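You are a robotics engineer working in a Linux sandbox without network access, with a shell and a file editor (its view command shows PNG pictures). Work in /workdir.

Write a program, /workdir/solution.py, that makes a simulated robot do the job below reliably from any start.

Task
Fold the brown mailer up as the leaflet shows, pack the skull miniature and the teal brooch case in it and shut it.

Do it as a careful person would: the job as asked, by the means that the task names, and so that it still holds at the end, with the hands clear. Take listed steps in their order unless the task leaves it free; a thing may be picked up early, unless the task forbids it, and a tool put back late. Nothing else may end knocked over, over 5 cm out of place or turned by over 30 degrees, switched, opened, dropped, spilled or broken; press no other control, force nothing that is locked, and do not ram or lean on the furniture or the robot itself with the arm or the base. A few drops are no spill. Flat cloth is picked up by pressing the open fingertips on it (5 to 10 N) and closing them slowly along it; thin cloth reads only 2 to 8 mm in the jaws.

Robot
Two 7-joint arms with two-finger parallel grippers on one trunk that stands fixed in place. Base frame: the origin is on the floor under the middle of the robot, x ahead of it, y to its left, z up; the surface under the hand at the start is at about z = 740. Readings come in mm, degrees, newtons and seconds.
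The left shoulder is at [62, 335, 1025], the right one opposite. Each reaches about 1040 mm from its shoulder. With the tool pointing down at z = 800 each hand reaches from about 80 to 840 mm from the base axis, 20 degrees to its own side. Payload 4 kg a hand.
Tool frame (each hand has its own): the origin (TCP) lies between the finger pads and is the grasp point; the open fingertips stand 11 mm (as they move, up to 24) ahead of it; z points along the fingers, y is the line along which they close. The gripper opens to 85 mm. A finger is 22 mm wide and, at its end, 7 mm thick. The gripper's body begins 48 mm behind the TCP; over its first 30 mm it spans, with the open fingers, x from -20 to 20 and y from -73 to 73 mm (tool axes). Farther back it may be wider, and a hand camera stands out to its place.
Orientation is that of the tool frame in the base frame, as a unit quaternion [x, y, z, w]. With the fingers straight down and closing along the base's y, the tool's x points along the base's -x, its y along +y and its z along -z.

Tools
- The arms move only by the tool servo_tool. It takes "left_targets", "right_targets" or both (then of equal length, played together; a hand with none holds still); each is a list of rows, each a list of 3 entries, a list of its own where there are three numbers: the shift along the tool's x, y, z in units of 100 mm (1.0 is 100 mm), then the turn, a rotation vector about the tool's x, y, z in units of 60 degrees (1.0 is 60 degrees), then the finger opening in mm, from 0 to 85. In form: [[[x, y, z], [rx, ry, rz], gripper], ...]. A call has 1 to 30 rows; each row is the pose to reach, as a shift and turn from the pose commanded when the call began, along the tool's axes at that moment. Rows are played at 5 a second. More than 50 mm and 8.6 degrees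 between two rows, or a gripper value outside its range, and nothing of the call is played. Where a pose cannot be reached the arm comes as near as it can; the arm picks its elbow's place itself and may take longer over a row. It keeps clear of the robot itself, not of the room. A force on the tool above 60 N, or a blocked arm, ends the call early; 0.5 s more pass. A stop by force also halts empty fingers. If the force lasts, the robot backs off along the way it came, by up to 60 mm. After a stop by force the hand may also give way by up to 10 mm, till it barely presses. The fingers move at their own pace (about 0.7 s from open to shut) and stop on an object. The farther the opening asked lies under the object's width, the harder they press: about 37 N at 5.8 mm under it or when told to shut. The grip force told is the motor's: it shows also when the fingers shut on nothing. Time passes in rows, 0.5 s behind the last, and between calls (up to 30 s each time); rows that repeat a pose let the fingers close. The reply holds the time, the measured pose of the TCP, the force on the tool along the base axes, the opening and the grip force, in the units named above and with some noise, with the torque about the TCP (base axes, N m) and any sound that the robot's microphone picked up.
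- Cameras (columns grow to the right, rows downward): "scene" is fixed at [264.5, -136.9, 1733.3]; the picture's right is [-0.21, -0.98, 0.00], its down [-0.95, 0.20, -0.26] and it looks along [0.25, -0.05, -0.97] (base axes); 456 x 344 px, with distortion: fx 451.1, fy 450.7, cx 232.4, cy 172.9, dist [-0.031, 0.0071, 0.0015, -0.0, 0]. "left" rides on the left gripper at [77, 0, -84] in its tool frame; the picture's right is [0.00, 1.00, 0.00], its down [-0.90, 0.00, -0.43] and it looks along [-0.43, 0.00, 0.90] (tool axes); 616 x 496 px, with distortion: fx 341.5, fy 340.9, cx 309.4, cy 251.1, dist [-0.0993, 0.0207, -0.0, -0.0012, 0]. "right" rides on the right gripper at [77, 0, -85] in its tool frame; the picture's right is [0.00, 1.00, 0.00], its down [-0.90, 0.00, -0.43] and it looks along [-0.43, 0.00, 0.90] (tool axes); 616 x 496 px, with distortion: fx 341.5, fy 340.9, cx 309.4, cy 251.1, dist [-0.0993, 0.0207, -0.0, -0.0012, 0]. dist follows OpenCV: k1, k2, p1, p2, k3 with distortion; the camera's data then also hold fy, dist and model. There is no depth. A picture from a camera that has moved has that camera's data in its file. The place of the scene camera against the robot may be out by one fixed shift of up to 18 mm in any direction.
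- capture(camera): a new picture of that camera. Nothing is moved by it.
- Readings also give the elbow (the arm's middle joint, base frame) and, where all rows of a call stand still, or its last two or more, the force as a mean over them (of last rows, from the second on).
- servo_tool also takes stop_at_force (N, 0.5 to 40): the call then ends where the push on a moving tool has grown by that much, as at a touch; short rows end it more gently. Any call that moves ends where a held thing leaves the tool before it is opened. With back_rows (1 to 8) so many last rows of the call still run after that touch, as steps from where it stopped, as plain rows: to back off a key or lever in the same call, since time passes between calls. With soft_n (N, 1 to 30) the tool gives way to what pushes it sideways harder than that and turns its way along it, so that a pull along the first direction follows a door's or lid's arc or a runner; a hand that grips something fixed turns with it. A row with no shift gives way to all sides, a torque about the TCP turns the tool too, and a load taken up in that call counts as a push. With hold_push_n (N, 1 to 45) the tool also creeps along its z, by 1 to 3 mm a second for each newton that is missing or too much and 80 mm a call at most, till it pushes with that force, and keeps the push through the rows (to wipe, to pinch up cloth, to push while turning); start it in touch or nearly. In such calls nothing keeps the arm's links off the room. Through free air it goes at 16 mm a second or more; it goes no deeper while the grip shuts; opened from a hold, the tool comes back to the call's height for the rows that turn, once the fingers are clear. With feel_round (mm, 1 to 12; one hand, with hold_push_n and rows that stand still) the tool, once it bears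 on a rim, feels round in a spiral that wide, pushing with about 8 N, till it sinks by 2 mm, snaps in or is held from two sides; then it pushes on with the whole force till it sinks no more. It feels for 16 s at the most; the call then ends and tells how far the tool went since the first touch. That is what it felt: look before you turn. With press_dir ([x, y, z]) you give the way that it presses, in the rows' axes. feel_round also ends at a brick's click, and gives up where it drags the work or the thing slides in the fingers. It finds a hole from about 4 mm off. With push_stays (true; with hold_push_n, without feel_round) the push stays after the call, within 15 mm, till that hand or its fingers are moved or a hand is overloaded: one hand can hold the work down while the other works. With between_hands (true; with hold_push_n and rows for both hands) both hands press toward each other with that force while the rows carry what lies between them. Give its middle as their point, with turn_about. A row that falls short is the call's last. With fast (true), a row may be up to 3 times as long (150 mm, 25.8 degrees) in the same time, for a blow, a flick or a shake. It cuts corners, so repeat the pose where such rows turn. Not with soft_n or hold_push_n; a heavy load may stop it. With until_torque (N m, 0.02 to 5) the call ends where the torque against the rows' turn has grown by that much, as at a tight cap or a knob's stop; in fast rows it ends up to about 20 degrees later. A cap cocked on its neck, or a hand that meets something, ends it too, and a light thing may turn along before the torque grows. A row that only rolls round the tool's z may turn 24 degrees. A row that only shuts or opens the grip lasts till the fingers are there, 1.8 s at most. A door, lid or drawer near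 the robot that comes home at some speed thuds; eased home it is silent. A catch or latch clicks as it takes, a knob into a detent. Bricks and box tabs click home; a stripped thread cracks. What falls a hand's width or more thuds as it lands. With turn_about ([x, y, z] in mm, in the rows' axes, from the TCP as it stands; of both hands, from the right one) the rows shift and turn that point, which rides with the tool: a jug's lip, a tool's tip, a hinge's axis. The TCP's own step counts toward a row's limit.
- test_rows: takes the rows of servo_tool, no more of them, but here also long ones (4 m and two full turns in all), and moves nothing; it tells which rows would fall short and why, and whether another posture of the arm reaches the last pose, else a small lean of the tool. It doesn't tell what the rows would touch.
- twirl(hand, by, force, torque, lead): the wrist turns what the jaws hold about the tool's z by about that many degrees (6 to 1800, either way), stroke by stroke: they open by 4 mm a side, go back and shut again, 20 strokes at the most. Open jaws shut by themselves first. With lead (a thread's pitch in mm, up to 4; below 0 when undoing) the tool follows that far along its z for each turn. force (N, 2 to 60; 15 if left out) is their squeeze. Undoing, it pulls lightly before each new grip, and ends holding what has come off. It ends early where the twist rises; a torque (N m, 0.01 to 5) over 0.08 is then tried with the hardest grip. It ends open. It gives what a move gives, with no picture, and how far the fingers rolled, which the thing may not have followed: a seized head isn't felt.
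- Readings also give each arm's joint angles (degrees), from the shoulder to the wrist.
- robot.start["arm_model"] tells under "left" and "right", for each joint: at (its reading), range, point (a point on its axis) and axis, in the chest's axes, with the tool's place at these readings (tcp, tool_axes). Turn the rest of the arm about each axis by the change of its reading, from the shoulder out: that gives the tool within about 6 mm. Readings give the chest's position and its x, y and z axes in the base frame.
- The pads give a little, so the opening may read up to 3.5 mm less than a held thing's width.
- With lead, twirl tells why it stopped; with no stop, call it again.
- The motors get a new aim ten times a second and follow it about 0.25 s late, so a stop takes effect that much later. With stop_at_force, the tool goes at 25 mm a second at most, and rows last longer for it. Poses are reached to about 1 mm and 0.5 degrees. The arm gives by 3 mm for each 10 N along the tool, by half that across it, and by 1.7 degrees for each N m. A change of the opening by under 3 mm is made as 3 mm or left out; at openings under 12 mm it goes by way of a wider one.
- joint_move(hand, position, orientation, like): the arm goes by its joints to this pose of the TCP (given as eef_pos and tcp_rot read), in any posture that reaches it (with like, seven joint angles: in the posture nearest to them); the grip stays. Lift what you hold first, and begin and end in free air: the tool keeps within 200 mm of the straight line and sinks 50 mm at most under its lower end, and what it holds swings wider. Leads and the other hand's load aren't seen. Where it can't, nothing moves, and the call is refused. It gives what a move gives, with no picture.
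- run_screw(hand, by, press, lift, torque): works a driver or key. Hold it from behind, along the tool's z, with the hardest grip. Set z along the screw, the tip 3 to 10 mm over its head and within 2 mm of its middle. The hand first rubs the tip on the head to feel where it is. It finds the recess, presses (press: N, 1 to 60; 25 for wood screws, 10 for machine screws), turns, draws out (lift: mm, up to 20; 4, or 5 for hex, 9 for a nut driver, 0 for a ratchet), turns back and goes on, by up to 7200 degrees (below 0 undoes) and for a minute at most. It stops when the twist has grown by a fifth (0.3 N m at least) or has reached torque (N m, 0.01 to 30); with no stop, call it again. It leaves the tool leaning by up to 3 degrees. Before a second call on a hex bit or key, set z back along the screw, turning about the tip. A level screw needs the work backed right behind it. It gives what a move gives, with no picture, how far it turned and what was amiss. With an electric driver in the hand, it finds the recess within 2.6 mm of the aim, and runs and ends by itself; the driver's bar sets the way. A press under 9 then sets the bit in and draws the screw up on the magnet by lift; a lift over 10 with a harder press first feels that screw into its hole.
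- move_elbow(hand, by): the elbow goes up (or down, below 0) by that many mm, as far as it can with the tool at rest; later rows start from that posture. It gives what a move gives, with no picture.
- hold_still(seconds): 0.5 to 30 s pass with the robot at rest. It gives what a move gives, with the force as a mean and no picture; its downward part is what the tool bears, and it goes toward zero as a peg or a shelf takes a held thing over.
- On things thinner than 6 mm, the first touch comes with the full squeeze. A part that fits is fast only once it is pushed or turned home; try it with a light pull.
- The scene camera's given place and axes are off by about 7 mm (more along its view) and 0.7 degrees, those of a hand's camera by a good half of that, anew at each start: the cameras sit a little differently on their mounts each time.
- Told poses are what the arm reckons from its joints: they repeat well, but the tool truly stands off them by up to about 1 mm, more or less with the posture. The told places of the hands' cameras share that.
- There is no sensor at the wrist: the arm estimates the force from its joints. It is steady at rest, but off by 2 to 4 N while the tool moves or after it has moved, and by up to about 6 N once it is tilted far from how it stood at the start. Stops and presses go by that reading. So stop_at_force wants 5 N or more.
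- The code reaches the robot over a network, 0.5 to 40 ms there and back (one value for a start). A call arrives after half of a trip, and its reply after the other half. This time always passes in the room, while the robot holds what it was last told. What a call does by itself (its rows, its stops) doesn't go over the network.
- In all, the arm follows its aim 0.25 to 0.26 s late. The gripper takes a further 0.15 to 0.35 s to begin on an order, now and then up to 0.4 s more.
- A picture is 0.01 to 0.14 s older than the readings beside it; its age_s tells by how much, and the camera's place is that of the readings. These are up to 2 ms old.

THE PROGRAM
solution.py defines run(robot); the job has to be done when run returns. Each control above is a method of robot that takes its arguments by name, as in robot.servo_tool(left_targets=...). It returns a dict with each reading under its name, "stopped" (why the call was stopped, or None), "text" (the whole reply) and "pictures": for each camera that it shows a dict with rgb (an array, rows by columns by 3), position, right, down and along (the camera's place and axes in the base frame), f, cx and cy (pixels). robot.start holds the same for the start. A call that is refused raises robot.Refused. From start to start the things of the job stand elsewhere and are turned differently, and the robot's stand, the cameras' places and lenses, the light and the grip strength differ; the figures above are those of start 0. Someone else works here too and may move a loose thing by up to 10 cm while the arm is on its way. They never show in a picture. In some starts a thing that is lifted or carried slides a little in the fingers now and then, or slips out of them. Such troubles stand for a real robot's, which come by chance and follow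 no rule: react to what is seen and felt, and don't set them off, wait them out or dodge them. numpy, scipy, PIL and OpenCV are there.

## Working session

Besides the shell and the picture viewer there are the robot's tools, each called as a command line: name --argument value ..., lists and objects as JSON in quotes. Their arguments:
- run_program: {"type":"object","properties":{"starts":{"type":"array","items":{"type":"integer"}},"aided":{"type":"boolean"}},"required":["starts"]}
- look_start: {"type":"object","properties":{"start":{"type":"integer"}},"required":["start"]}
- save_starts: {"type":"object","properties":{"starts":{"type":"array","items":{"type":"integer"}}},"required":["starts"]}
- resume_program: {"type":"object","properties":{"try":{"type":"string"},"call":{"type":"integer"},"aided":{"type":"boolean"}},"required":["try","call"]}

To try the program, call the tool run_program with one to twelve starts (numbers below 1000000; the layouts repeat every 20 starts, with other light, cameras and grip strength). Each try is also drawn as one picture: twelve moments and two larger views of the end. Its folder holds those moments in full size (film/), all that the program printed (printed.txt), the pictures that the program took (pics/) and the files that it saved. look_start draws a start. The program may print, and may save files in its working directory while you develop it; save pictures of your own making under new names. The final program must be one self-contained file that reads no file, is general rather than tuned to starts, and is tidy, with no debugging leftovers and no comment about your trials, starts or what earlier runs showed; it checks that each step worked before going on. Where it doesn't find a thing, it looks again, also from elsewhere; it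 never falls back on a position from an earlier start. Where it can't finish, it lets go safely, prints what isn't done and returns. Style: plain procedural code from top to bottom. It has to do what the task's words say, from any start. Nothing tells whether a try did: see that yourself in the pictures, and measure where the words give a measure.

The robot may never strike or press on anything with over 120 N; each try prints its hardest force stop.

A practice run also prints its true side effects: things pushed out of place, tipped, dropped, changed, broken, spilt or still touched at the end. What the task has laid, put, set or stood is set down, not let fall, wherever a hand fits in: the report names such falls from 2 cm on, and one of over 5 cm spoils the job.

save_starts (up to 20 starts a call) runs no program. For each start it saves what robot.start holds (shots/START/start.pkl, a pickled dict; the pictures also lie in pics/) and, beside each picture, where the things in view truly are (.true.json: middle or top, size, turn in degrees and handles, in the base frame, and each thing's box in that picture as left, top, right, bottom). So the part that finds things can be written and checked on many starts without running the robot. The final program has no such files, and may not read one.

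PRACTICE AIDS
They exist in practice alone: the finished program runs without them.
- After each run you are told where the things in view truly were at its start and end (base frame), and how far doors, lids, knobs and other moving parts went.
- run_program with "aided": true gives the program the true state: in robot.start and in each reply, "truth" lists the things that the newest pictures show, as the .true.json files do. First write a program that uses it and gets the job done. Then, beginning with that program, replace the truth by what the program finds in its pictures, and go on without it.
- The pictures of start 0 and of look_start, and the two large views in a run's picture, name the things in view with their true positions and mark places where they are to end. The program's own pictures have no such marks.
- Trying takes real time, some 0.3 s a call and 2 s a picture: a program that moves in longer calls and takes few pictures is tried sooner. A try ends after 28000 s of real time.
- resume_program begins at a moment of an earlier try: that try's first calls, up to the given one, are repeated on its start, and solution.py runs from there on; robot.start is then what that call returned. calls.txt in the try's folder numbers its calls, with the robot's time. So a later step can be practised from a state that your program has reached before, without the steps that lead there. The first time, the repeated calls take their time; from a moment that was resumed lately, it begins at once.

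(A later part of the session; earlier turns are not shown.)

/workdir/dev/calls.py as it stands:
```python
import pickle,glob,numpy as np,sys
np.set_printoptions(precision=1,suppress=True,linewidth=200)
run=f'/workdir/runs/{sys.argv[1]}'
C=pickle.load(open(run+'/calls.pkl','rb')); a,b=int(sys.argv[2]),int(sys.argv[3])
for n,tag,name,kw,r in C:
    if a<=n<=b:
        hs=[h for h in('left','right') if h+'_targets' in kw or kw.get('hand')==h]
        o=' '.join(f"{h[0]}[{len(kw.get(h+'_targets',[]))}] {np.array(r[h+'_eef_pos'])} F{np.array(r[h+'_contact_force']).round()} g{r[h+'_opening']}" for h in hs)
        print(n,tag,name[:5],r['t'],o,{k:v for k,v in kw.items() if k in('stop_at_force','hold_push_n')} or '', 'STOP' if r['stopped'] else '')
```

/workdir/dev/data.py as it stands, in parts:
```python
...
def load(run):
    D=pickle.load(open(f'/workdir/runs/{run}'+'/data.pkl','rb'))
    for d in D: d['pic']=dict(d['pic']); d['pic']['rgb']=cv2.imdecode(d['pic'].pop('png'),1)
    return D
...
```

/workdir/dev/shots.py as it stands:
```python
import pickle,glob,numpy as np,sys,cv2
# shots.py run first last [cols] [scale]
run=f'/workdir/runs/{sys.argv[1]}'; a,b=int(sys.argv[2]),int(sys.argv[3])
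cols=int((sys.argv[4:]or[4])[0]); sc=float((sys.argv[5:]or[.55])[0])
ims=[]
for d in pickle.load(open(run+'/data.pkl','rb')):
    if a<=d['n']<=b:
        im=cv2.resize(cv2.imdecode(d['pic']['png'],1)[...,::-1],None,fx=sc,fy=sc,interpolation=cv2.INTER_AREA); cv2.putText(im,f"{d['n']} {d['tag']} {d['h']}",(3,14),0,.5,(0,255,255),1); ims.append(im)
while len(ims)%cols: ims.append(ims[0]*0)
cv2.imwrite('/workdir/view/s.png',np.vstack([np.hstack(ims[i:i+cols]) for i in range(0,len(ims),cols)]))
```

run_program --starts '[41,44,48,54,49,53,56,57]' --aided true

```text
start 41: the program ran to its end; ended at 613 s after 300 calls; force stops 0; side effects: none; picture: runs/060_start41/film.png
truly, at the start (base frame, mm): brown mailer middle [624.0, -6.0, 741.0], turned -90.0 degrees; skull miniature middle [575.0, -276.0, 748.0], turned 144.0 degrees; brown mailer inside top [628.0, -6.0, 743.0], turned -90.0 degrees; teal brooch case middle [537.0, -388.0, 748.0], turned -15.0 degrees; brown mailer front wall middle [544.0, -6.0, 741.0], turned to 0.0 degrees (shut 90.0, open 0.0); brown mailer left front ear middle [546.0, 97.0, 741.0], turned to -0.0 degrees (shut 90.0, open 0.0); brown mailer right front ear middle [544.0, -108.0, 741.0], turned to -0.0 degrees (shut 90.0, open 0.0); brown mailer left outer wall middle [625.0, 106.0, 741.0], turned to -0.0 degrees (shut 90.0, open 0.0); brown mailer left wall top middle [626.0, 139.0, 741.0], turned to -0.0 degrees (shut 90.0, open 0.0); brown mailer left inner wall middle [626.0, 170.0, 741.0], turned to -0.0 degrees (shut 90.0, open 0.0); brown mailer right outer wall middle [623.0, -119.0, 741.0], turned to -0.0 degrees (shut 90.0, open 0.0); brown mailer right wall top middle [623.0, -151.0, 741.0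], turned to -0.0 degrees (shut 90.0, open 0.0); brown mailer back wall middle [705.0, -7.0, 741.0], turned to -0.0 degrees (shut 90.0, open 0.0); brown mailer left back ear middle [704.0, 95.0, 741.0], turned to 0.0 degrees (shut 90.0, open 0.0); brown mailer right inner wall middle [623.0, -183.0, 741.0], turned to -0.0 degrees (shut 90.0, open 0.0); brown mailer right back ear middle [703.0, -109.0, 741.0], turned to 0.0 degrees (shut 90.0, open 0.0)
truly, at the end (base frame, mm): brown mailer right wall top middle [510.0, -61.0, 799.0], turned to 92.4 degrees (shut 90.0, open 0.0); brown mailer left wall top middle [514.0, 100.0, 799.0], turned to 92.0 degrees (shut 90.0, open 0.0); brown mailer right lid wing middle [511.0, -48.0, 777.0], turned to 103.3 degrees (shut 90.0, open 0.0); brown mailer right outer wall middle [509.0, -64.0, 771.0], turned to 89.5 degrees (shut 90.0, open 0.0); brown mailer right inner wall middle [510.0, -57.0, 771.0], turned to 86.9 degrees (shut 90.0, open 0.0); brown mailer left lid wing middle [515.0, 88.0, 777.0], turned to 98.9 degrees (shut 90.0, open 0.0); brown mailer left outer wall middle [514.0, 103.0, 771.0], turned to 89.5 degrees (shut 90.0, open 0.0); brown mailer lid middle [512.0, 19.0, 797.0], turned to 91.4 degrees (shut 90.0, open 0.0); brown mailer left inner wall middle [514.0, 96.0, 771.0], turned to 87.3 degrees (shut 90.0, open 0.0); brown mailer left front ear middle [484.0, 100.0, 769.0], turned to 89.4 degrees (shut 90.0, open 0.0); brown mailer back wall middle [563.0, 18.0, 771.0], turned to 90.9 degrees (shut 90.0, open 0.0); brown mailer tuck flap middle [463.0, 21.0, 770.0], turned to 88.1 degrees (shut 90.0, open 0.0); brown mailer front wall middle [460.0, 21.0, 770.0], turned to 89.5 degrees (shut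 90.0, open 0.0); press platen middle [598.0, 305.0, 761.0], turned 0.0 degrees; leaflet middle [799.0, -357.0, 873.0], turned -91.0 degrees; yellow painting block middle [500.0, 490.0, 749.0], turned -90.0 degrees
truly, parts that move: brown mailer front wall turns from 90 (shut) to 0 (open) degrees: 0 at the start, 0 to 157.1 on the way, 89.5 at the end; brown mailer left front ear turns from 90 (shut) to 0 (open) degrees: -0 at the start, -65.2 to 172 on the way, 89.4 at the end; brown mailer right front ear turns from 90 (shut) to 0 (open) degrees: -0 at the start, -55.8 to 171 on the way, 89.4 at the end; brown mailer left outer wall turns from 90 (shut) to 0 (open) degrees: -0 at the start, -0 to 90.3 on the way, 89.5 at the end; brown mailer left wall top turns from 90 (shut) to 0 (open) degrees: -0 at the start, -0 to 99.2 on the way, 92 at the end; brown mailer left inner wall turns from 90 (shut) to 0 (open) degrees: -0 at the start, -0 to 109.5 on the way, 87.3 at the end; brown mailer right outer wall turns from 90 (shut) to 0 (open) degrees: -0 at the start, -0 to 90.4 on the way, 89.5 at the end; brown mailer right wall top turns from 90 (shut) to 0 (open) degrees: -0 at the start, -0.4 to 99.1 on the way, 92.4 at the end
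The mailer is folded, packed and shut.

start 44: the program ran to its end; ended at 641 s after 320 calls; force stops 0; side effects: none; picture: runs/060_start44/film.png
truly, at the start (base frame, mm): brown mailer middle [514.0, 47.0, 741.0], turned -98.0 degrees; skull miniature middle [503.0, -239.0, 748.0], turned 139.0 degrees; brown mailer inside top [518.0, 46.0, 743.0], turned -98.0 degrees; teal brooch case middle [616.0, -188.0, 748.0], turned -43.0 degrees; brown mailer left wall top middle [534.0, 190.0, 741.0], turned to -0.0 degrees (shut 90.0, open 0.0); brown mailer left outer wall middle [529.0, 158.0, 741.0], turned to -0.0 degrees (shut 90.0, open 0.0); brown mailer left inner wall middle [538.0, 222.0, 741.0], turned to -0.0 degrees (shut 90.0, open 0.0); brown mailer left front ear middle [450.0, 159.0, 741.0], turned to -0.0 degrees (shut 90.0, open 0.0); brown mailer left back ear middle [606.0, 138.0, 741.0], turned to 0.0 degrees (shut 90.0, open 0.0); brown mailer front wall middle [435.0, 58.0, 741.0], turned to 0.0 degrees (shut 90.0, open 0.0); brown mailer right inner wall middle [490.0, -128.0, 741.0], turned to -0.0 degrees (shut 90.0, open 0.0); brown mailer back wall middle [594.0, 36.0, 741.0], turned to -0.0 degrees (shut 90.0, open 0.0); press platen middle [598.0, 355.0, 761.0], turned 0.0 degrees; brown mailer right wall top middle [494.0, -97.0, 741.0], turned to -0.0 degrees (shut 90.0, open 0.0); brown mailer left lid wing middle [685.0, 117.0, 741.0], turned to 0.0 degrees (shut 90.0, open 0.0); brown mailer right outer wall middle [499.0, -65.0, 741.0], turned to -0.0 degrees (shut 90.0, open 0.0)
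truly, at the end (base frame, mm): brown mailer middle [514.0, 65.0, 741.0], turned -92.0 degrees; brown mailer right wall top middle [511.0, -16.0, 799.0], turned to 93.0 degrees (shut 90.0, open 0.0); brown mailer left wall top middle [516.0, 145.0, 799.0], turned to 91.4 degrees (shut 90.0, open 0.0); brown mailer right lid wing middle [513.0, -2.0, 777.0], turned to 103.3 degrees (shut 90.0, open 0.0); brown mailer right outer wall middle [511.0, -19.0, 771.0], turned to 89.5 degrees (shut 90.0, open 0.0); brown mailer right inner wall middle [511.0, -12.0, 771.0], turned to 86.3 degrees (shut 90.0, open 0.0); brown mailer lid middle [514.0, 65.0, 798.0], turned to 91.1 degrees (shut 90.0, open 0.0); brown mailer left lid wing middle [517.0, 133.0, 777.0], turned to 99.5 degrees (shut 90.0, open 0.0); brown mailer left outer wall middle [516.0, 148.0, 771.0], turned to 89.5 degrees (shut 90.0, open 0.0); brown mailer left inner wall middle [516.0, 141.0, 771.0], turned to 87.9 degrees (shut 90.0, open 0.0); brown mailer left front ear middle [487.0, 146.0, 769.0], turned to 89.4 degrees (shut 90.0, open 0.0); brown mailer back wall middle [565.0, 63.0, 771.0], turned to 91.1 degrees (shut 90.0, open 0.0); brown mailer tuck flap middle [465.0, 66.0, 770.0], turned to 88.4 degrees (shut 90.0, open 0.0); brown mailer front wall middle [462.0, 66.0, 770.0], turned to 89.3 degrees (shut 90.0, open 0.0); press platen middle [598.0, 355.0, 761.0], turned 0.0 degrees; leaflet middle [788.0, -298.0, 873.0], turned -90.0 degrees
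truly, parts that move: brown mailer left wall top turns from 90 (shut) to 0 (open) degrees: -0 at the start, -0 to 99.3 on the way, 91.4 at the end; brown mailer left outer wall turns from 90 (shut) to 0 (open) degrees: -0 at the start, -0 to 90.3 on the way, 89.5 at the end; brown mailer left inner wall turns from 90 (shut) to 0 (open) degrees: -0 at the start, -0 to 109.5 on the way, 87.9 at the end; brown mailer left front ear turns from 90 (shut) to 0 (open) degrees: -0 at the start, -63.2 to 171.9 on the way, 89.4 at the end; brown mailer left back ear turns from 90 (shut) to 0 (open) degrees: 0 at the start, -78.6 to 159.7 on the way, 89.4 at the end; brown mailer front wall turns from 90 (shut) to 0 (open) degrees: 0 at the start, 0 to 156.5 on the way, 89.3 at the end; brown mailer right inner wall turns from 90 (shut) to 0 (open) degrees: -0 at the start, -0 to 109.9 on the way, 86.3 at the end; brown mailer back wall turns from 90 (shut) to 0 (open) degrees: -0 at the start, -0 to 163.6 on the way, 91.1 at the end
The mailer is folded, packed and shut.

start 48: the program ran to its end; ended at 625 s after 308 calls; force stops 0; side effects: none; picture: runs/060_start48/film.png
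truly, at the start (base frame, mm): brown mailer middle [519.0, 53.0, 741.0], turned -72.0 degrees; skull miniature middle [582.0, -351.0, 748.0], turned -111.0 degrees; brown mailer inside top [523.0, 54.0, 743.0], turned -72.0 degrees; teal brooch case middle [615.0, -234.0, 748.0], turned -103.0 degrees; brown mailer left outer wall middle [484.0, 160.0, 741.0], turned to -0.0 degrees (shut 90.0, open 0.0); brown mailer left wall top middle [474.0, 191.0, 741.0], turned to -0.0 degrees (shut 90.0, open 0.0); brown mailer left back ear middle [562.0, 175.0, 741.0], turned to 0.0 degrees (shut 90.0, open 0.0); brown mailer left inner wall middle [464.0, 221.0, 741.0], turned to -0.0 degrees (shut 90.0, open 0.0); brown mailer left front ear middle [412.0, 126.0, 741.0], turned to -0.0 degrees (shut 90.0, open 0.0); brown mailer left lid wing middle [642.0, 191.0, 741.0], turned to 0.0 degrees (shut 90.0, open 0.0); brown mailer back wall middle [596.0, 78.0, 741.0], turned to -0.0 degrees (shut 90.0, open 0.0); brown mailer front wall middle [443.0, 28.0, 741.0], turned to 0.0 degrees (shut 90.0, open 0.0); brown mailer lid middle [670.0, 103.0, 741.0], turned to -0.0 degrees (shut 90.0, open 0.0); press platen middle [598.0, 355.0, 761.0], turned 0.0 degrees; brown mailer right inner wall middle [574.0, -115.0, 741.0], turned to -0.0 degrees (shut 90.0, open 0.0); brown mailer right front ear middle [476.0, -69.0, 741.0], turned to -0.0 degrees (shut 90.0, open 0.0)
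truly, at the end (base frame, mm): brown mailer middle [513.0, 68.0, 741.0], turned -92.0 degrees; brown mailer right wall top middle [509.0, -12.0, 800.0], turned to 88.6 degrees (shut 90.0, open 0.0); brown mailer left wall top middle [516.0, 148.0, 799.0], turned to 93.6 degrees (shut 90.0, open 0.0); brown mailer right lid wing middle [511.0, 1.0, 777.0], turned to 103.3 degrees (shut 90.0, open 0.0); brown mailer right outer wall middle [509.0, -16.0, 771.0], turned to 89.5 degrees (shut 90.0, open 0.0); brown mailer right inner wall middle [510.0, -9.0, 772.0], turned to 90.7 degrees (shut 90.0, open 0.0); brown mailer lid middle [513.0, 68.0, 798.0], turned to 91.4 degrees (shut 90.0, open 0.0); brown mailer left lid wing middle [517.0, 136.0, 777.0], turned to 98.4 degrees (shut 90.0, open 0.0); brown mailer left outer wall middle [516.0, 151.0, 771.0], turned to 89.5 degrees (shut 90.0, open 0.0); brown mailer left inner wall middle [516.0, 144.0, 771.0], turned to 85.7 degrees (shut 90.0, open 0.0); brown mailer back wall middle [564.0, 65.0, 771.0], turned to 90.9 degrees (shut 90.0, open 0.0); brown mailer tuck flap middle [464.0, 70.0, 770.0], turned to 88.1 degrees (shut 90.0, open 0.0); brown mailer front wall middle [461.0, 70.0, 770.0], turned to 89.5 degrees (shut 90.0, open 0.0); press platen middle [598.0, 355.0, 761.0], turned 0.0 degrees; leaflet middle [779.0, -307.0, 873.0], turned -93.0 degrees; yellow painting block middle [500.0, 540.0, 749.0], turned -90.0 degrees
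truly, parts that move: brown mailer left outer wall turns from 90 (shut) to 0 (open) degrees: -0 at the start, -0 to 90.3 on the way, 89.5 at the end; brown mailer left wall top turns from 90 (shut) to 0 (open) degrees: -0 at the start, -0 to 99.2 on the way, 93.6 at the end; brown mailer left back ear turns from 90 (shut) to 0 (open) degrees: 0 at the start, -78.7 to 162.7 on the way, 89.4 at the end; brown mailer left inner wall turns from 90 (shut) to 0 (open) degrees: -0 at the start, -0 to 109.6 on the way, 85.7 at the end; brown mailer left front ear turns from 90 (shut) to 0 (open) degrees: -0 at the start, -27.9 to 171.8 on the way, 89.4 at the end; brown mailer left lid wing turns from 90 (shut) to 0 (open) degrees: 0 at the start, 0 to 172 on the way, 98.4 at the end; brown mailer back wall turns from 90 (shut) to 0 (open) degrees: -0 at the start, -0 to 163.7 on the way, 90.9 at the end; brown mailer front wall turns from 90 (shut) to 0 (open) degrees: 0 at the start, 0 to 147.1 on the way, 89.5 at the end
The mailer is folded, packed and shut.

start 54: the program ran to its end; ended at 668 s after 347 calls; force stops 0; side effects: none; picture: runs/060_start54/film.png
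truly, at the start (base frame, mm): brown mailer middle [579.0, -43.0, 741.0], turned -56.0 degrees; skull miniature middle [511.0, -284.0, 748.0], turned 176.0 degrees; brown mailer inside top [583.0, -41.0, 743.0], turned -56.0 degrees; teal brooch case middle [633.0, -298.0, 748.0], turned 124.0 degrees; blue painting block middle [500.0, 600.0, 749.0], turned -90.0 degrees; white painting block middle [500.0, 520.0, 749.0], turned -90.0 degrees; yellow painting block middle [500.0, 440.0, 749.0], turned -90.0 degrees; fittings board middle [523.0, 780.0, 748.0], turned -90.0 degrees; mounted film middle [653.0, 802.0, 823.0], turned -90.0 degrees; register pin middle [553.0, 830.0, 764.0], turned -90.0 degrees; leaflet middle [802.0, 530.0, 873.0], turned -90.0 degrees; film holder middle [650.0, 802.0, 756.0], turned -90.0 degrees; brown mailer right front ear middle [571.0, -172.0, 741.0], turned to -0.0 degrees (shut 90.0, open 0.0); press platen middle [598.0, 255.0, 761.0], turned 0.0 degrees; leaflet middle [802.0, -425.0, 873.0], turned -90.0 degrees; brown mailer front wall middle [513.0, -88.0, 741.0], turned to 0.0 degrees (shut 90.0, open 0.0)
truly, at the end (base frame, mm): brown mailer middle [505.0, -31.0, 741.0], turned -91.0 degrees; brown mailer right wall top middle [503.0, -112.0, 799.0], turned to 92.5 degrees (shut 90.0, open 0.0); brown mailer left wall top middle [507.0, 49.0, 799.0], turned to 93.1 degrees (shut 90.0, open 0.0); brown mailer right lid wing middle [504.0, -98.0, 777.0], turned to 103.3 degrees (shut 90.0, open 0.0); brown mailer right outer wall middle [503.0, -115.0, 771.0], turned to 89.5 degrees (shut 90.0, open 0.0); brown mailer right inner wall middle [503.0, -108.0, 771.0], turned to 86.8 degrees (shut 90.0, open 0.0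); brown mailer left lid wing middle [507.0, 37.0, 777.0], turned to 98.7 degrees (shut 90.0, open 0.0); brown mailer lid middle [505.0, -31.0, 798.0], turned to 91.1 degrees (shut 90.0, open 0.0); brown mailer left outer wall middle [507.0, 52.0, 771.0], turned to 89.5 degrees (shut 90.0, open 0.0); brown mailer left inner wall middle [507.0, 45.0, 771.0], turned to 86.2 degrees (shut 90.0, open 0.0); brown mailer left front ear middle [477.0, 49.0, 769.0], turned to 89.4 degrees (shut 90.0, open 0.0); brown mailer back wall middle [556.0, -32.0, 771.0], turned to 91.1 degrees (shut 90.0, open 0.0); brown mailer tuck flap middle [456.0, -30.0, 770.0], turned to 88.5 degrees (shut 90.0, open 0.0); brown mailer front wall middle [453.0, -30.0, 770.0], turned to 89.2 degrees (shut 90.0, open 0.0); press platen middle [598.0, 255.0, 761.0], turned 0.0 degrees; yellow painting block middle [500.0, 440.0, 749.0], turned -90.0 degrees
truly, parts that move: brown mailer right front ear turns from 90 (shut) to 0 (open) degrees: -0 at the start, -55.6 to 171.7 on the way, 89.4 at the end; brown mailer front wall turns from 90 (shut) to 0 (open) degrees: 0 at the start, 0 to 157.3 on the way, 89.2 at the end; brown mailer left wall top turns from 90 (shut) to 0 (open) degrees: -0 at the start, -0 to 99.2 on the way, 93.1 at the end; brown mailer left inner wall turns from 90 (shut) to 0 (open) degrees: -0 at the start, -0 to 109 on the way, 86.2 at the end; brown mailer left outer wall turns from 90 (shut) to 0 (open) degrees: -0 at the start, -0 to 90.3 on the way, 89.5 at the end; brown mailer left back ear turns from 90 (shut) to 0 (open) degrees: 0 at the start, -78.8 to 162.7 on the way, 89.5 at the end; brown mailer left front ear turns from 90 (shut) to 0 (open) degrees: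 -0 at the start, -66 to 171.4 on the way, 89.4 at the end; brown mailer left lid wing turns from 90 (shut) to 0 (open) degrees: 0 at the start, 0 to 172 on the way, 98.7 at the end
The mailer is folded, packed and shut.

start 49: the program ran to its end; ended at 698 s after 376 calls; force stops 0; side effects: none; picture: runs/060_start49/film.png
truly, at the start (base frame, mm): brown mailer middle [534.0, 51.0, 741.0], turned -64.0 degrees; skull miniature middle [509.0, -217.0, 748.0], turned -139.0 degrees; brown mailer inside top [538.0, 53.0, 743.0], turned -64.0 degrees; teal brooch case middle [616.0, -231.0, 748.0], turned 44.0 degrees; brown mailer left outer wall middle [485.0, 152.0, 741.0], turned to -0.0 degrees (shut 90.0, open 0.0); brown mailer left back ear middle [561.0, 178.0, 741.0], turned to 0.0 degrees (shut 90.0, open 0.0); brown mailer left wall top middle [471.0, 182.0, 741.0], turned to -0.0 degrees (shut 90.0, open 0.0); brown mailer left inner wall middle [457.0, 210.0, 741.0], turned to -0.0 degrees (shut 90.0, open 0.0); brown mailer back wall middle [607.0, 86.0, 741.0], turned to -0.0 degrees (shut 90.0, open 0.0); brown mailer left front ear middle [418.0, 109.0, 741.0], turned to -0.0 degrees (shut 90.0, open 0.0); brown mailer left lid wing middle [637.0, 205.0, 741.0], turned to 0.0 degrees (shut 90.0, open 0.0); brown mailer front wall middle [462.0, 16.0, 741.0], turned to 0.0 degrees (shut 90.0, open 0.0); brown mailer lid middle [678.0, 121.0, 741.0], turned to -0.0 degrees (shut 90.0, open 0.0); brown mailer right back ear middle [650.0, -7.0, 741.0], turned to 0.0 degrees (shut 90.0, open 0.0); brown mailer right outer wall middle [583.0, -50.0, 741.0], turned to -0.0 degrees (shut 90.0, open 0.0); brown mailer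 tuck flap middle [745.0, 153.0, 741.0], turned to -0.0 degrees (shut 90.0, open 0.0)
truly, at the end (base frame, mm): brown mailer middle [493.0, 74.0, 741.0], turned -82.0 degrees; skull miniature middle [501.0, 46.0, 751.0], turned -83.0 degrees; teal brooch case middle [494.0, 114.0, 751.0], turned 5.0 degrees; brown mailer left lid wing middle [489.0, 143.0, 830.0], turned to 99.4 degrees (shut 90.0, open 0.0); brown mailer tuck flap middle [463.0, 70.0, 883.0], turned to 56.3 degrees (shut 90.0, open 0.0); brown mailer left wall top middle [482.0, 154.0, 800.0], turned to 90.2 degrees (shut 90.0, open 0.0); brown mailer lid middle [516.0, 77.0, 841.0], turned to 32.7 degrees (shut 90.0, open 0.0); brown mailer left outer wall middle [481.0, 157.0, 771.0], turned to 89.5 degrees (shut 90.0, open 0.0); brown mailer front wall middle [441.0, 67.0, 770.0], turned to 89.4 degrees (shut 90.0, open 0.0); brown mailer back wall middle [543.0, 81.0, 771.0], turned to 90.8 degrees (shut 90.0, open 0.0); brown mailer right lid wing middle [507.0, 8.0, 830.0], turned to 103.2 degrees (shut 90.0, open 0.0); press platen middle [598.0, 405.0, 761.0], turned 0.0 degrees; brown mailer right wall top middle [503.0, -5.0, 799.0], turned to 94.9 degrees (shut 90.0, open 0.0); brown mailer right inner wall middle [503.0, -1.0, 771.0], turned to 84.4 degrees (shut 90.0, open 0.0); brown mailer right outer wall middle [504.0, -9.0, 771.0], turned to 89.5 degrees (shut 90.0, open 0.0)
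truly, parts that move: brown mailer left outer wall turns from 90 (shut) to 0 (open) degrees: -0 at the start, -0 to 90.3 on the way, 89.5 at the end; brown mailer left back ear turns from 90 (shut) to 0 (open) degrees: 0 at the start, -78.8 to 159.1 on the way, 89.4 at the end; brown mailer left wall top turns from 90 (shut) to 0 (open) degrees: -0 at the start, -0 to 99.2 on the way, 90.2 at the end; brown mailer left inner wall turns from 90 (shut) to 0 (open) degrees: -0 at the start, -0 to 108.9 on the way, 89.1 at the end; brown mailer back wall turns from 90 (shut) to 0 (open) degrees: -0 at the start, -0 to 165 on the way, 90.8 at the end; brown mailer left front ear turns from 90 (shut) to 0 (open) degrees: -0 at the start, -67.8 to 171.7 on the way, 89.4 at the end; brown mailer left lid wing turns from 90 (shut) to 0 (open) degrees: 0 at the start, 0 to 172 on the way, 99.4 at the end; brown mailer front wall turns from 90 (shut) to 0 (open) degrees: 0 at the start, 0 to 157.9 on the way, 89.4 at the end
check failed: pack the skull miniature
check failed: shut the lid
Trouble: the fingers found nothing to press on
Trouble: the fingers found nothing to press on
Not done: shut the lid.

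start 53: the program ran to its end; ended at 589 s after 284 calls; force stops 0; side effects: none; picture: runs/060_start53/film.png
truly, at the start (base frame, mm): brown mailer middle [561.0, 29.0, 741.0], turned -60.0 degrees; skull miniature middle [514.0, -322.0, 748.0], turned -105.0 degrees; brown mailer inside top [565.0, 31.0, 743.0], turned -60.0 degrees; teal brooch case middle [615.0, -260.0, 748.0], turned 86.0 degrees; brown mailer left outer wall middle [504.0, 126.0, 741.0], turned to -0.0 degrees (shut 90.0, open 0.0); brown mailer left wall top middle [488.0, 154.0, 741.0], turned to -0.0 degrees (shut 90.0, open 0.0); brown mailer left back ear middle [578.0, 157.0, 741.0], turned to 0.0 degrees (shut 90.0, open 0.0); brown mailer left inner wall middle [472.0, 181.0, 741.0], turned to -0.0 degrees (shut 90.0, open 0.0); brown mailer left front ear middle [441.0, 77.0, 741.0], turned to -0.0 degrees (shut 90.0, open 0.0); brown mailer back wall middle [631.0, 70.0, 741.0], turned to -0.0 degrees (shut 90.0, open 0.0); brown mailer front wall middle [492.0, -11.0, 741.0], turned to 0.0 degrees (shut 90.0, open 0.0); brown mailer left lid wing middle [652.0, 190.0, 741.0], turned to 0.0 degrees (shut 90.0, open 0.0); brown mailer lid middle [699.0, 110.0, 741.0], turned to -0.0 degrees (shut 90.0, open 0.0); brown mailer right back ear middle [681.0, -19.0, 741.0], turned to 0.0 degrees (shut 90.0, open 0.0); brown mailer right outer wall middle [618.0, -68.0, 741.0], turned to -0.0 degrees (shut 90.0, open 0.0); brown mailer right front ear middle [545.0, -99.0, 741.0], turned to -0.0 degrees (shut 90.0, open 0.0)
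truly, at the end (base frame, mm): brown mailer middle [512.0, 66.0, 741.0], turned -90.0 degrees; brown mailer right wall top middle [512.0, -15.0, 800.0], turned to 88.8 degrees (shut 90.0, open 0.0); brown mailer left wall top middle [513.0, 146.0, 799.0], turned to 93.5 degrees (shut 90.0, open 0.0); brown mailer right lid wing middle [513.0, -1.0, 777.0], turned to 103.3 degrees (shut 90.0, open 0.0); brown mailer right outer wall middle [512.0, -18.0, 771.0], turned to 89.5 degrees (shut 90.0, open 0.0); brown mailer right inner wall middle [512.0, -11.0, 771.0], turned to 90.5 degrees (shut 90.0, open 0.0); brown mailer left lid wing middle [514.0, 134.0, 777.0], turned to 99.0 degrees (shut 90.0, open 0.0); brown mailer left outer wall middle [513.0, 149.0, 771.0], turned to 89.5 degrees (shut 90.0, open 0.0); brown mailer left inner wall middle [513.0, 142.0, 771.0], turned to 85.8 degrees (shut 90.0, open 0.0); brown mailer lid middle [513.0, 66.0, 798.0], turned to 91.2 degrees (shut 90.0, open 0.0); brown mailer left front ear middle [483.0, 146.0, 769.0], turned to 89.4 degrees (shut 90.0, open 0.0); brown mailer back wall middle [563.0, 65.0, 771.0], turned to 91.0 degrees (shut 90.0, open 0.0); brown mailer tuck flap middle [463.0, 66.0, 770.0], turned to 88.3 degrees (shut 90.0, open 0.0); brown mailer front wall middle [460.0, 66.0, 770.0], turned to 89.3 degrees (shut 90.0, open 0.0); press platen middle [598.0, 355.0, 761.0], turned 0.0 degrees; leaflet middle [802.0, -325.0, 873.0], turned -90.0 degrees
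truly, parts that move: brown mailer left outer wall turns from 90 (shut) to 0 (open) degrees: -0 at the start, -0 to 90.3 on the way, 89.5 at the end; brown mailer left wall top turns from 90 (shut) to 0 (open) degrees: -0 at the start, -0 to 98.9 on the way, 93.5 at the end; brown mailer left back ear turns from 90 (shut) to 0 (open) degrees: 0 at the start, -78.8 to 163.5 on the way, 89.5 at the end; brown mailer left inner wall turns from 90 (shut) to 0 (open) degrees: -0 at the start, -0 to 109.1 on the way, 85.8 at the end; brown mailer left front ear turns from 90 (shut) to 0 (open) degrees: -0 at the start, -60.9 to 172 on the way, 89.4 at the end; brown mailer back wall turns from 90 (shut) to 0 (open) degrees: -0 at the start, -0 to 164.6 on the way, 91 at the end; brown mailer front wall turns from 90 (shut) to 0 (open) degrees: 0 at the start, 0 to 155.8 on the way, 89.3 at the end; brown mailer left lid wing turns from 90 (shut) to 0 (open) degrees: 0 at the start, 0 to 172 on the way, 99 at the end
The mailer is folded, packed and shut.

start 56: the program ran to its end; ended at 631 s after 318 calls; force stops 0; side effects: none; picture: runs/060_start56/film.png
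truly, at the start (base frame, mm): brown mailer middle [546.0, -17.0, 741.0], turned -106.0 degrees; skull miniature middle [556.0, -278.0, 748.0], turned -129.0 degrees; brown mailer inside top [549.0, -18.0, 743.0], turned -106.0 degrees; teal brooch case middle [574.0, -388.0, 748.0], turned 111.0 degrees; brown mailer front wall middle [468.0, 5.0, 741.0], turned to 0.0 degrees (shut 90.0, open 0.0); brown mailer left front ear middle [497.0, 103.0, 741.0], turned to -0.0 degrees (shut 90.0, open 0.0); brown mailer right front ear middle [442.0, -94.0, 741.0], turned to -0.0 degrees (shut 90.0, open 0.0); brown mailer left outer wall middle [576.0, 91.0, 741.0], turned to -0.0 degrees (shut 90.0, open 0.0); brown mailer left wall top middle [585.0, 122.0, 741.0], turned to -0.0 degrees (shut 90.0, open 0.0); brown mailer right outer wall middle [515.0, -126.0, 741.0], turned to -0.0 degrees (shut 90.0, open 0.0); leaflet middle [780.0, -429.0, 873.0], turned -90.0 degrees; brown mailer back wall middle [623.0, -39.0, 741.0], turned to -0.0 degrees (shut 90.0, open 0.0); brown mailer left inner wall middle [594.0, 152.0, 741.0], turned to -0.0 degrees (shut 90.0, open 0.0); brown mailer left back ear middle [650.0, 60.0, 741.0], turned to 0.0 degrees (shut 90.0, open 0.0); brown mailer right wall top middle [506.0, -157.0, 741.0], turned to -0.0 degrees (shut 90.0, open 0.0); brown mailer right back ear middle [594.0, -137.0, 741.0], turned to 0.0 degrees (shut 90.0, open 0.0)
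truly, at the end (base frame, mm): brown mailer middle [507.0, -31.0, 741.0], turned -92.0 degrees; brown mailer right wall top middle [505.0, -111.0, 799.0], turned to 92.6 degrees (shut 90.0, open 0.0); brown mailer left wall top middle [510.0, 49.0, 799.0], turned to 92.2 degrees (shut 90.0, open 0.0); brown mailer right lid wing middle [506.0, -98.0, 777.0], turned to 103.3 degrees (shut 90.0, open 0.0); brown mailer right outer wall middle [505.0, -114.0, 771.0], turned to 89.5 degrees (shut 90.0, open 0.0); brown mailer right inner wall middle [505.0, -107.0, 771.0], turned to 86.7 degrees (shut 90.0, open 0.0); brown mailer left lid wing middle [511.0, 38.0, 777.0], turned to 98.4 degrees (shut 90.0, open 0.0); brown mailer left outer wall middle [510.0, 53.0, 771.0], turned to 89.5 degrees (shut 90.0, open 0.0); brown mailer lid middle [508.0, -31.0, 798.0], turned to 91.2 degrees (shut 90.0, open 0.0); brown mailer left inner wall middle [510.0, 46.0, 771.0], turned to 87.1 degrees (shut 90.0, open 0.0); brown mailer left front ear middle [481.0, 50.0, 769.0], turned to 89.4 degrees (shut 90.0, open 0.0); brown mailer back wall middle [558.0, -33.0, 771.0], turned to 91.0 degrees (shut 90.0, open 0.0); brown mailer tuck flap middle [459.0, -29.0, 770.0], turned to 88.4 degrees (shut 90.0, open 0.0); brown mailer front wall middle [456.0, -29.0, 770.0], turned to 89.4 degrees (shut 90.0, open 0.0); press platen middle [598.0, 255.0, 761.0], turned 0.0 degrees; leaflet middle [780.0, -429.0, 873.0], turned -90.0 degrees
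truly, parts that move: brown mailer front wall turns from 90 (shut) to 0 (open) degrees: 0 at the start, 0 to 157.2 on the way, 89.4 at the end; brown mailer left front ear turns from 90 (shut) to 0 (open) degrees: -0 at the start, -65.7 to 171.9 on the way, 89.4 at the end; brown mailer right front ear turns from 90 (shut) to 0 (open) degrees: -0 at the start, -55.5 to 172 on the way, 89.4 at the end; brown mailer left outer wall turns from 90 (shut) to 0 (open) degrees: -0 at the start, -0 to 90.4 on the way, 89.5 at the end; brown mailer left wall top turns from 90 (shut) to 0 (open) degrees: -0 at the start, -0 to 99.1 on the way, 92.2 at the end; brown mailer right outer wall turns from 90 (shut) to 0 (open) degrees: -0 at the start, -0.1 to 90.4 on the way, 89.5 at the end; brown mailer back wall turns from 90 (shut) to 0 (open) degrees: -0 at the start, -0 to 165.5 on the way, 91 at the end; brown mailer left inner wall turns from 90 (shut) to 0 (open) degrees: -0 at the start, -0 to 108.4 on the way, 87.1 at the end
The mailer is folded, packed and shut.

start 57: the program ran to its end; ended at 600 s after 295 calls; force stops 0; side effects: none; picture: runs/060_start57/film.png
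truly, at the start (base frame, mm): brown mailer middle [524.0, 87.0, 741.0], turned -83.0 degrees; skull miniature middle [492.0, -180.0, 748.0], turned -111.0 degrees; brown mailer inside top [528.0, 88.0, 743.0], turned -83.0 degrees; teal brooch case middle [635.0, -248.0, 748.0], turned -77.0 degrees; brown mailer left wall top middle [505.0, 231.0, 741.0], turned to -0.0 degrees (shut 90.0, open 0.0); brown mailer left outer wall middle [509.0, 199.0, 741.0], turned to -0.0 degrees (shut 90.0, open 0.0); brown mailer left inner wall middle [501.0, 262.0, 741.0], turned to -0.0 degrees (shut 90.0, open 0.0); brown mailer left front ear middle [432.0, 178.0, 741.0], turned to -0.0 degrees (shut 90.0, open 0.0); brown mailer left back ear middle [589.0, 199.0, 741.0], turned to 0.0 degrees (shut 90.0, open 0.0); brown mailer right inner wall middle [546.0, -88.0, 741.0], turned to -0.0 degrees (shut 90.0, open 0.0); press platen middle [598.0, 355.0, 761.0], turned 0.0 degrees; brown mailer front wall middle [444.0, 77.0, 741.0], turned to 0.0 degrees (shut 90.0, open 0.0); brown mailer back wall middle [604.0, 97.0, 741.0], turned to -0.0 degrees (shut 90.0, open 0.0); leaflet middle [802.0, -325.0, 873.0], turned -90.0 degrees; brown mailer left lid wing middle [670.0, 200.0, 741.0], turned to 0.0 degrees (shut 90.0, open 0.0); brown mailer right wall top middle [542.0, -57.0, 741.0], turned to -0.0 degrees (shut 90.0, open 0.0)
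truly, at the end (base frame, mm): brown mailer middle [513.0, 60.0, 741.0], turned -92.0 degrees; brown mailer right wall top middle [511.0, -21.0, 799.0], turned to 94.1 degrees (shut 90.0, open 0.0); brown mailer left wall top middle [516.0, 140.0, 799.0], turned to 91.6 degrees (shut 90.0, open 0.0); brown mailer right lid wing middle [512.0, -8.0, 777.0], turned to 103.3 degrees (shut 90.0, open 0.0); brown mailer right outer wall middle [510.0, -24.0, 771.0], turned to 89.5 degrees (shut 90.0, open 0.0); brown mailer right inner wall middle [511.0, -17.0, 771.0], turned to 85.2 degrees (shut 90.0, open 0.0); brown mailer lid middle [513.0, 60.0, 797.0], turned to 91.2 degrees (shut 90.0, open 0.0); brown mailer left lid wing middle [516.0, 128.0, 777.0], turned to 99.7 degrees (shut 90.0, open 0.0); brown mailer left outer wall middle [516.0, 143.0, 771.0], turned to 89.5 degrees (shut 90.0, open 0.0); brown mailer left inner wall middle [515.0, 136.0, 771.0], turned to 87.7 degrees (shut 90.0, open 0.0); brown mailer left front ear middle [486.0, 141.0, 769.0], turned to 89.4 degrees (shut 90.0, open 0.0); brown mailer back wall middle [564.0, 58.0, 771.0], turned to 91.2 degrees (shut 90.0, open 0.0); brown mailer tuck flap middle [464.0, 61.0, 770.0], turned to 88.3 degrees (shut 90.0, open 0.0); brown mailer front wall middle [461.0, 61.0, 770.0], turned to 89.2 degrees (shut 90.0, open 0.0); press platen middle [598.0, 355.0, 761.0], turned 0.0 degrees; leaflet middle [802.0, -325.0, 873.0], turned -90.0 degrees
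truly, parts that move: brown mailer left wall top turns from 90 (shut) to 0 (open) degrees: -0 at the start, -0 to 99.2 on the way, 91.6 at the end; brown mailer left outer wall turns from 90 (shut) to 0 (open) degrees: -0 at the start, -0 to 90.3 on the way, 89.5 at the end; brown mailer left inner wall turns from 90 (shut) to 0 (open) degrees: -0 at the start, -0 to 109.8 on the way, 87.7 at the end; brown mailer left front ear turns from 90 (shut) to 0 (open) degrees: -0 at the start, -67 to 172 on the way, 89.4 at the end; brown mailer left back ear turns from 90 (shut) to 0 (open) degrees: 0 at the start, -78.8 to 159.9 on the way, 89.5 at the end; brown mailer right inner wall turns from 90 (shut) to 0 (open) degrees: -0 at the start, -0 to 109.2 on the way, 85.2 at the end; brown mailer front wall turns from 90 (shut) to 0 (open) degrees: 0 at the start, 0 to 157.6 on the way, 89.2 at the end; brown mailer back wall turns from 90 (shut) to 0 (open) degrees: -0 at the start, -0 to 165.2 on the way, 91.2 at the end
The mailer is folded, packed and shut.
```

```bash
cd /workdir; python dev/sum.py 060
```

```text
060_start41 c; c; L=90/91 TF=88/88; stl end t 613.0 clock 1499
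060_start44 c; c; L=90/91 TF=86/88; stl end t 640.6 clock 1555
060_start48 c; c;  in hand 254 [ 0.6 -0.6 24.3] tilt 12 yaw -90.0; L=92/91 TF=84/88; stl end t 625.4 clock 1583
060_start49 c; c; ptsm  ! 267 ['stopped in row 5 (right hand): the held thing left the tool; the commanded pose is now the measured one'];  270 skull 55 0.56 None ([509.0, -165.0, 748.0], -98.0);  270 skull 55 0.84 None ([509.0, -165.0, 748.0], -98.0);  272 skull 55 0.27 None ([509.0, -165.0, 748.0], -98.0);  272 skull 55 0.57 None ([509.0, -165.0, 748.0], -98.0);  274 skull 55 0.50 None ([509.0, -165.0, 748.0], -98.0);  274 skull 55 0.79 None ([509.0, -165.0, 748.0], -98.0); ptsm  FAILED 274; stl TF=24/56; L=38/33 TF=24/56; stl  FAILED 346; stl  TROUBLE 350 the fingers found nothing to press on; stl  TROUBLE 362 the fingers found nothing to press on; stl end t 697.6 clock 1710
060_start53 c; c; L=90/91 TF=92/88; stl end t 589.0 clock 1502
060_start54 mrftm picked 58 False 84.7; c; c; L=90/91 TF=90/88; stl end t 667.9 clock 1587
060_start56 c; c; L=90/91 TF=86/88; stl end t 630.7 clock 1586
060_start57 c; c; L=88/91 TF=88/88; stl end t 599.8 clock 1525
```

```bash
cd /workdir; sed -n '/pack the skull/,$p' runs/060_start49/log.txt | cut -c1-170; python dev/calls.py 060_start49 264 350 | cut -c1-150 | grep -v "bend the"; python -c "
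import pickle; L=pickle.load(open('dev/leaflet.pkl','rb')); print({k:L[k] for k in L})"; python dev/shots.py 060_start49 318 376 3 .8
```

```text
== pack the skull miniature call 253 t 480.6 clock 1190
      257 skull 260 1.39 0.88 [ 504.7 -265.5   89. ] [ 0.7  2.5 -1. ]
      260 skull 30 1.51 [ 504.8 -267.    89. ] [ 0.8  1.  -1. ]
      262 skull 30 1.22 [ 504.7 -267.3   90. ] [0.7 0.7 0. ]
      picked 266 True 49.9
  ! 267 ['stopped in row 5 (right hand): the held thing left the tool; the commanded pose is now the measured one']
      270 skull 55 0.56 None ([509.0, -165.0, 748.0], -98.0)
      270 skull 55 0.84 None ([509.0, -165.0, 748.0], -98.0)
      272 skull 55 0.27 None ([509.0, -165.0, 748.0], -98.0)
      272 skull 55 0.57 None ([509.0, -165.0, 748.0], -98.0)
      274 skull 55 0.50 None ([509.0, -165.0, 748.0], -98.0)
      274 skull 55 0.79 None ([509.0, -165.0, 748.0], -98.0)
  FAILED 274
      278 skull 260 1.25 0.40 [ 510.3 -163.9   82. ] [1.3 1.1 0. ]
      281 skull 30 1.32 [ 509.8 -163.9   83. ] [0.8 1.1 1. ]
      283 skull 30 1.00 [ 509.6 -163.9   83. ] [0.6 1.1 1. ]
      picked 287 True 49.9
      in hand 290 [-1.1 -1.3 20.3] tilt 12 yaw -92.0
      296 skull 55 1.71 [515.5  51.7  89. ] [0.5 1.7 0. ]
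== bend the flaps of the lid call 296 t 527.7 clock 1273
    324 [514.5  81.2 -92.4] [ 0.5  2.2 -0.4] [183, 181] L=-4/-1 TF=50/47
== shut the lid call 324 t 598.6 clock 1487
    331 [513.8  80.1 -91.7] [-0.2  1.1  0.3] [86, 85] 
    346 [494.2  71.5 -81.4] [1.2 1.5 0.6] [110, 110] L=38/33 TF=24/56
  FAILED 346
  TROUBLE 350 the fingers found nothing to press on
    358 [492.9  73.1 -82.2] [-0.1  1.1 -0.2] [65, 68] 
  TROUBLE 362 the fingers found nothing to press on
    370 [492.9  74.7 -82.6] [-0.1  0.7 -0.6] [61, 61] 
end t 697.6 clock 1710
264 pack the skull miniature servo 492.0 r[1] [ 500.3 -267.2  768.2] F[-2. -1.  0.] g72.2 {'stop_at_force': 10} 
265 pack the skull miniature servo 493.8 r[2] [ 500.5 -267.   768.4] F[-1. -1.  0.] g49.9  
266 pack the skull miniature servo 494.5 r[1] [ 501.1 -266.9  792.8] F[-2. -0.  0.] g49.9  
267 pack the skull miniature servo 495.9 r[10] [507.  -96.7 808.2] F[-2.  0.  1.] g20.7  STOP
268 pack the skull miniature servo 497.8 r[7] [511.2  70.4 848.2] F[ 0. -0.  1.] g0.0  
269 pack the skull miniature servo 500.0 r[8] [500.1  60.6 911.3] F[-2.  0.  1.] g85.0  
271 pack the skull miniature servo 501.8 r[5] [501.6  92.5 911.1] F[-2.  1.  2.] g85.0  
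273 pack the skull miniature servo 503.9 r[6] [500.2  29.2 910.7] F[-1.  0.  0.] g85.0  
275 pack the skull miniature servo 506.2 r[7] [ 537.7 -114.3 1030.3] F[-3.  1. -0.] g85.0  
277 pack the skull miniature servo 507.8 r[5] [ 547.8 -234.6 1029.4] F[-1. -0.  1.] g85.0  
279 pack the skull miniature servo 510.5 r[7] [ 506.8 -163.9  870.8] F[-4. -2.  2.] g85.0  
280 pack the skull miniature servo 511.2 r[1] [ 506.9 -164.   870.6] F[-4. -2.  2.] g85.0  
282 pack the skull miniature servo 512.3 r[2] [ 506.9 -164.1  810.7] F[-1. -0.  1.] g85.0  
284 pack the skull miniature servo 513.7 r[1] [ 506.  -163.5  788.3] F[-1. -0.  1.] g72.2  
285 pack the skull miniature servo 515.0 r[1] [ 506.4 -163.8  767.6] F[-2.  1.  1.] g72.2 {'stop_at_force': 10} 
286 pack the skull miniature servo 516.8 r[2] [ 506.1 -163.8  767.5] F[-2.  1.  1.] g49.9  
287 pack the skull miniature servo 517.5 r[1] [ 506.  -163.7  792.4] F[-1.  1.  1.] g49.9  
288 pack the skull miniature servo 519.6 r[8] [511.4  70.2 848.4] F[-2. -0.  1.] g49.9  
289 pack the skull miniature servo 521.0 r[4] [510.6  55.4 786.1] F[-2. -0.  0.] g49.9  
291 pack the skull miniature servo 522.3 r[4] [511.   55.1 775.4] F[-1. -1.  1.] g49.9 {'stop_at_force': 12} 
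292 pack the skull miniature servo 523.6 r[2] [511.1  55.1 775.3] F[-1. -1.  1.] g57.3  
293 pack the skull miniature servo 524.5 r[2] [505.6  61.6 804.2] F[-0. -0. -0.] g57.3  
294 pack the skull miniature servo 525.6 r[3] [511.3  70.5 860.8] F[-1.  1.  2.] g57.3  
295 pack the skull miniature servo 527.7 r[8] [500.5  61.  911.1] F[-1.  1.  1.] g85.0  
325 shut the lid servo 603.6 r[17] [ 506.9 -108.   904.7] F[-5.  4.  1.] g60.5  
326 shut the lid servo 604.9 r[3] [510.1 -17.7 849.8] F[-4.  3. -2.] g60.5  
327 shut the lid servo 605.8 r[2] [510.4 -17.4 821.9] F[-4.  4. -2.] g60.5  
328 shut the lid servo 607.9 r[8] [510.5 -17.1 814.5] F[-3.  4. -1.] g60.5 {'stop_at_force': 6} STOP
329 shut the lid servo 609.4 r[5] [511.  -16.  813.7] F[-6.  1. 22.] g61.2 {'hold_push_n': 22} 
330 shut the lid servo 611.1 l[3] [530.  224.7 990.6] F[2. 1. 1.] g85.0  
332 shut the lid servo 612.8 l[3] [ 444.4  264.3 1008.6] F[ 2. -1.  2.] g85.0  
333 shut the lid joint 616.2 l[0] [ 698.5  270.2 1149.2] F[ 4. -2. -2.] g85.0  
334 shut the lid joint 619.6 l[0] [ 672.9  478.9 1117.3] F[ 1.  0. -1.] g85.0  
335 shut the lid joint 623.0 l[0] [449.5 370.2 990.2] F[ 2. -1.  2.] g85.0  
336 shut the lid servo 625.2 l[8] [578.8  77.9 971.5] F[1. 1. 2.] g45.6  
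337 shut the lid servo 631.0 l[26] [489.9  80.9 888.4] F[3. 0. 2.] g46.0  
338 shut the lid servo 638.0 l[30] [479.4  80.7 833.3] F[19. -1. 17.] g67.9  
339 shut the lid servo 638.8 l[1] [477.2  81.  828.2] F[17.  1. 14.] g72.9  
340 shut the lid servo 639.7 l[3] [463.4  82.4 891. ] F[ 2. -0.  1.] g57.3  STOP
341 shut the lid servo 640.6 l[2] [463.6  81.2 917.1] F[ 1.  1. -0.] g56.6  
342 shut the lid servo 641.7 r[2] [509.3 -36.5 839.9] F[-4.  4. -0.] g60.1  
343 shut the lid servo 644.9 l[13] [528.1 224.2 990.3] F[ 2. -2.  1.] g85.0  
345 shut the lid servo 649.1 r[18] [520.3 -63.9 979.1] F[-2.  1.  1.] g83.1  
347 shut the lid servo 653.9 r[16] [ 522.9 -117.   894.5] F[-2.  5. -2.] g60.1  
348 shut the lid servo 655.8 r[3] [510.4 -30.3 837.9] F[-2.  4. -1.] g60.1  
349 shut the lid servo 656.7 r[2] [510.7 -30.4 809.6] F[-4.  4. -1.] g60.1  
350 shut the lid servo 659.6 r[8] [510.3 -30.6 794.7] F[-4.  3. -1.] g60.1 {'stop_at_force': 6} 
{13: ([802.0, -325.0], -90.0), 17: ([802.0, -325.0], -90.0), 6: ([721.0, -416.0], -96.0), 7: ([771.0, -253.0], -97.0), 1: ([789.0, -353.0], -88.0), 5: ([759.0, -313.0], -99.0), 9: ([771.0, -282.0], -92.0), 4: ([788.0, -297.0], -90.0), 16: ([781.0, -429.0], -90.0), 0: ([758.0, -356.0], -90.0), 11: ([781.0, -304.0], -87.0), 2: ([783.0, -247.0], -90.0), 18: ([802.0, -325.0], -90.0), 15: ([802.0, -325.0], -90.0), 12: ([778.0, -293.0], -88.0), 10: ([802.0, -330.0], -90.0), 3: ([740.0, -367.0], -90.0), 8: ([779.0, -307.0], -93.0)}
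```

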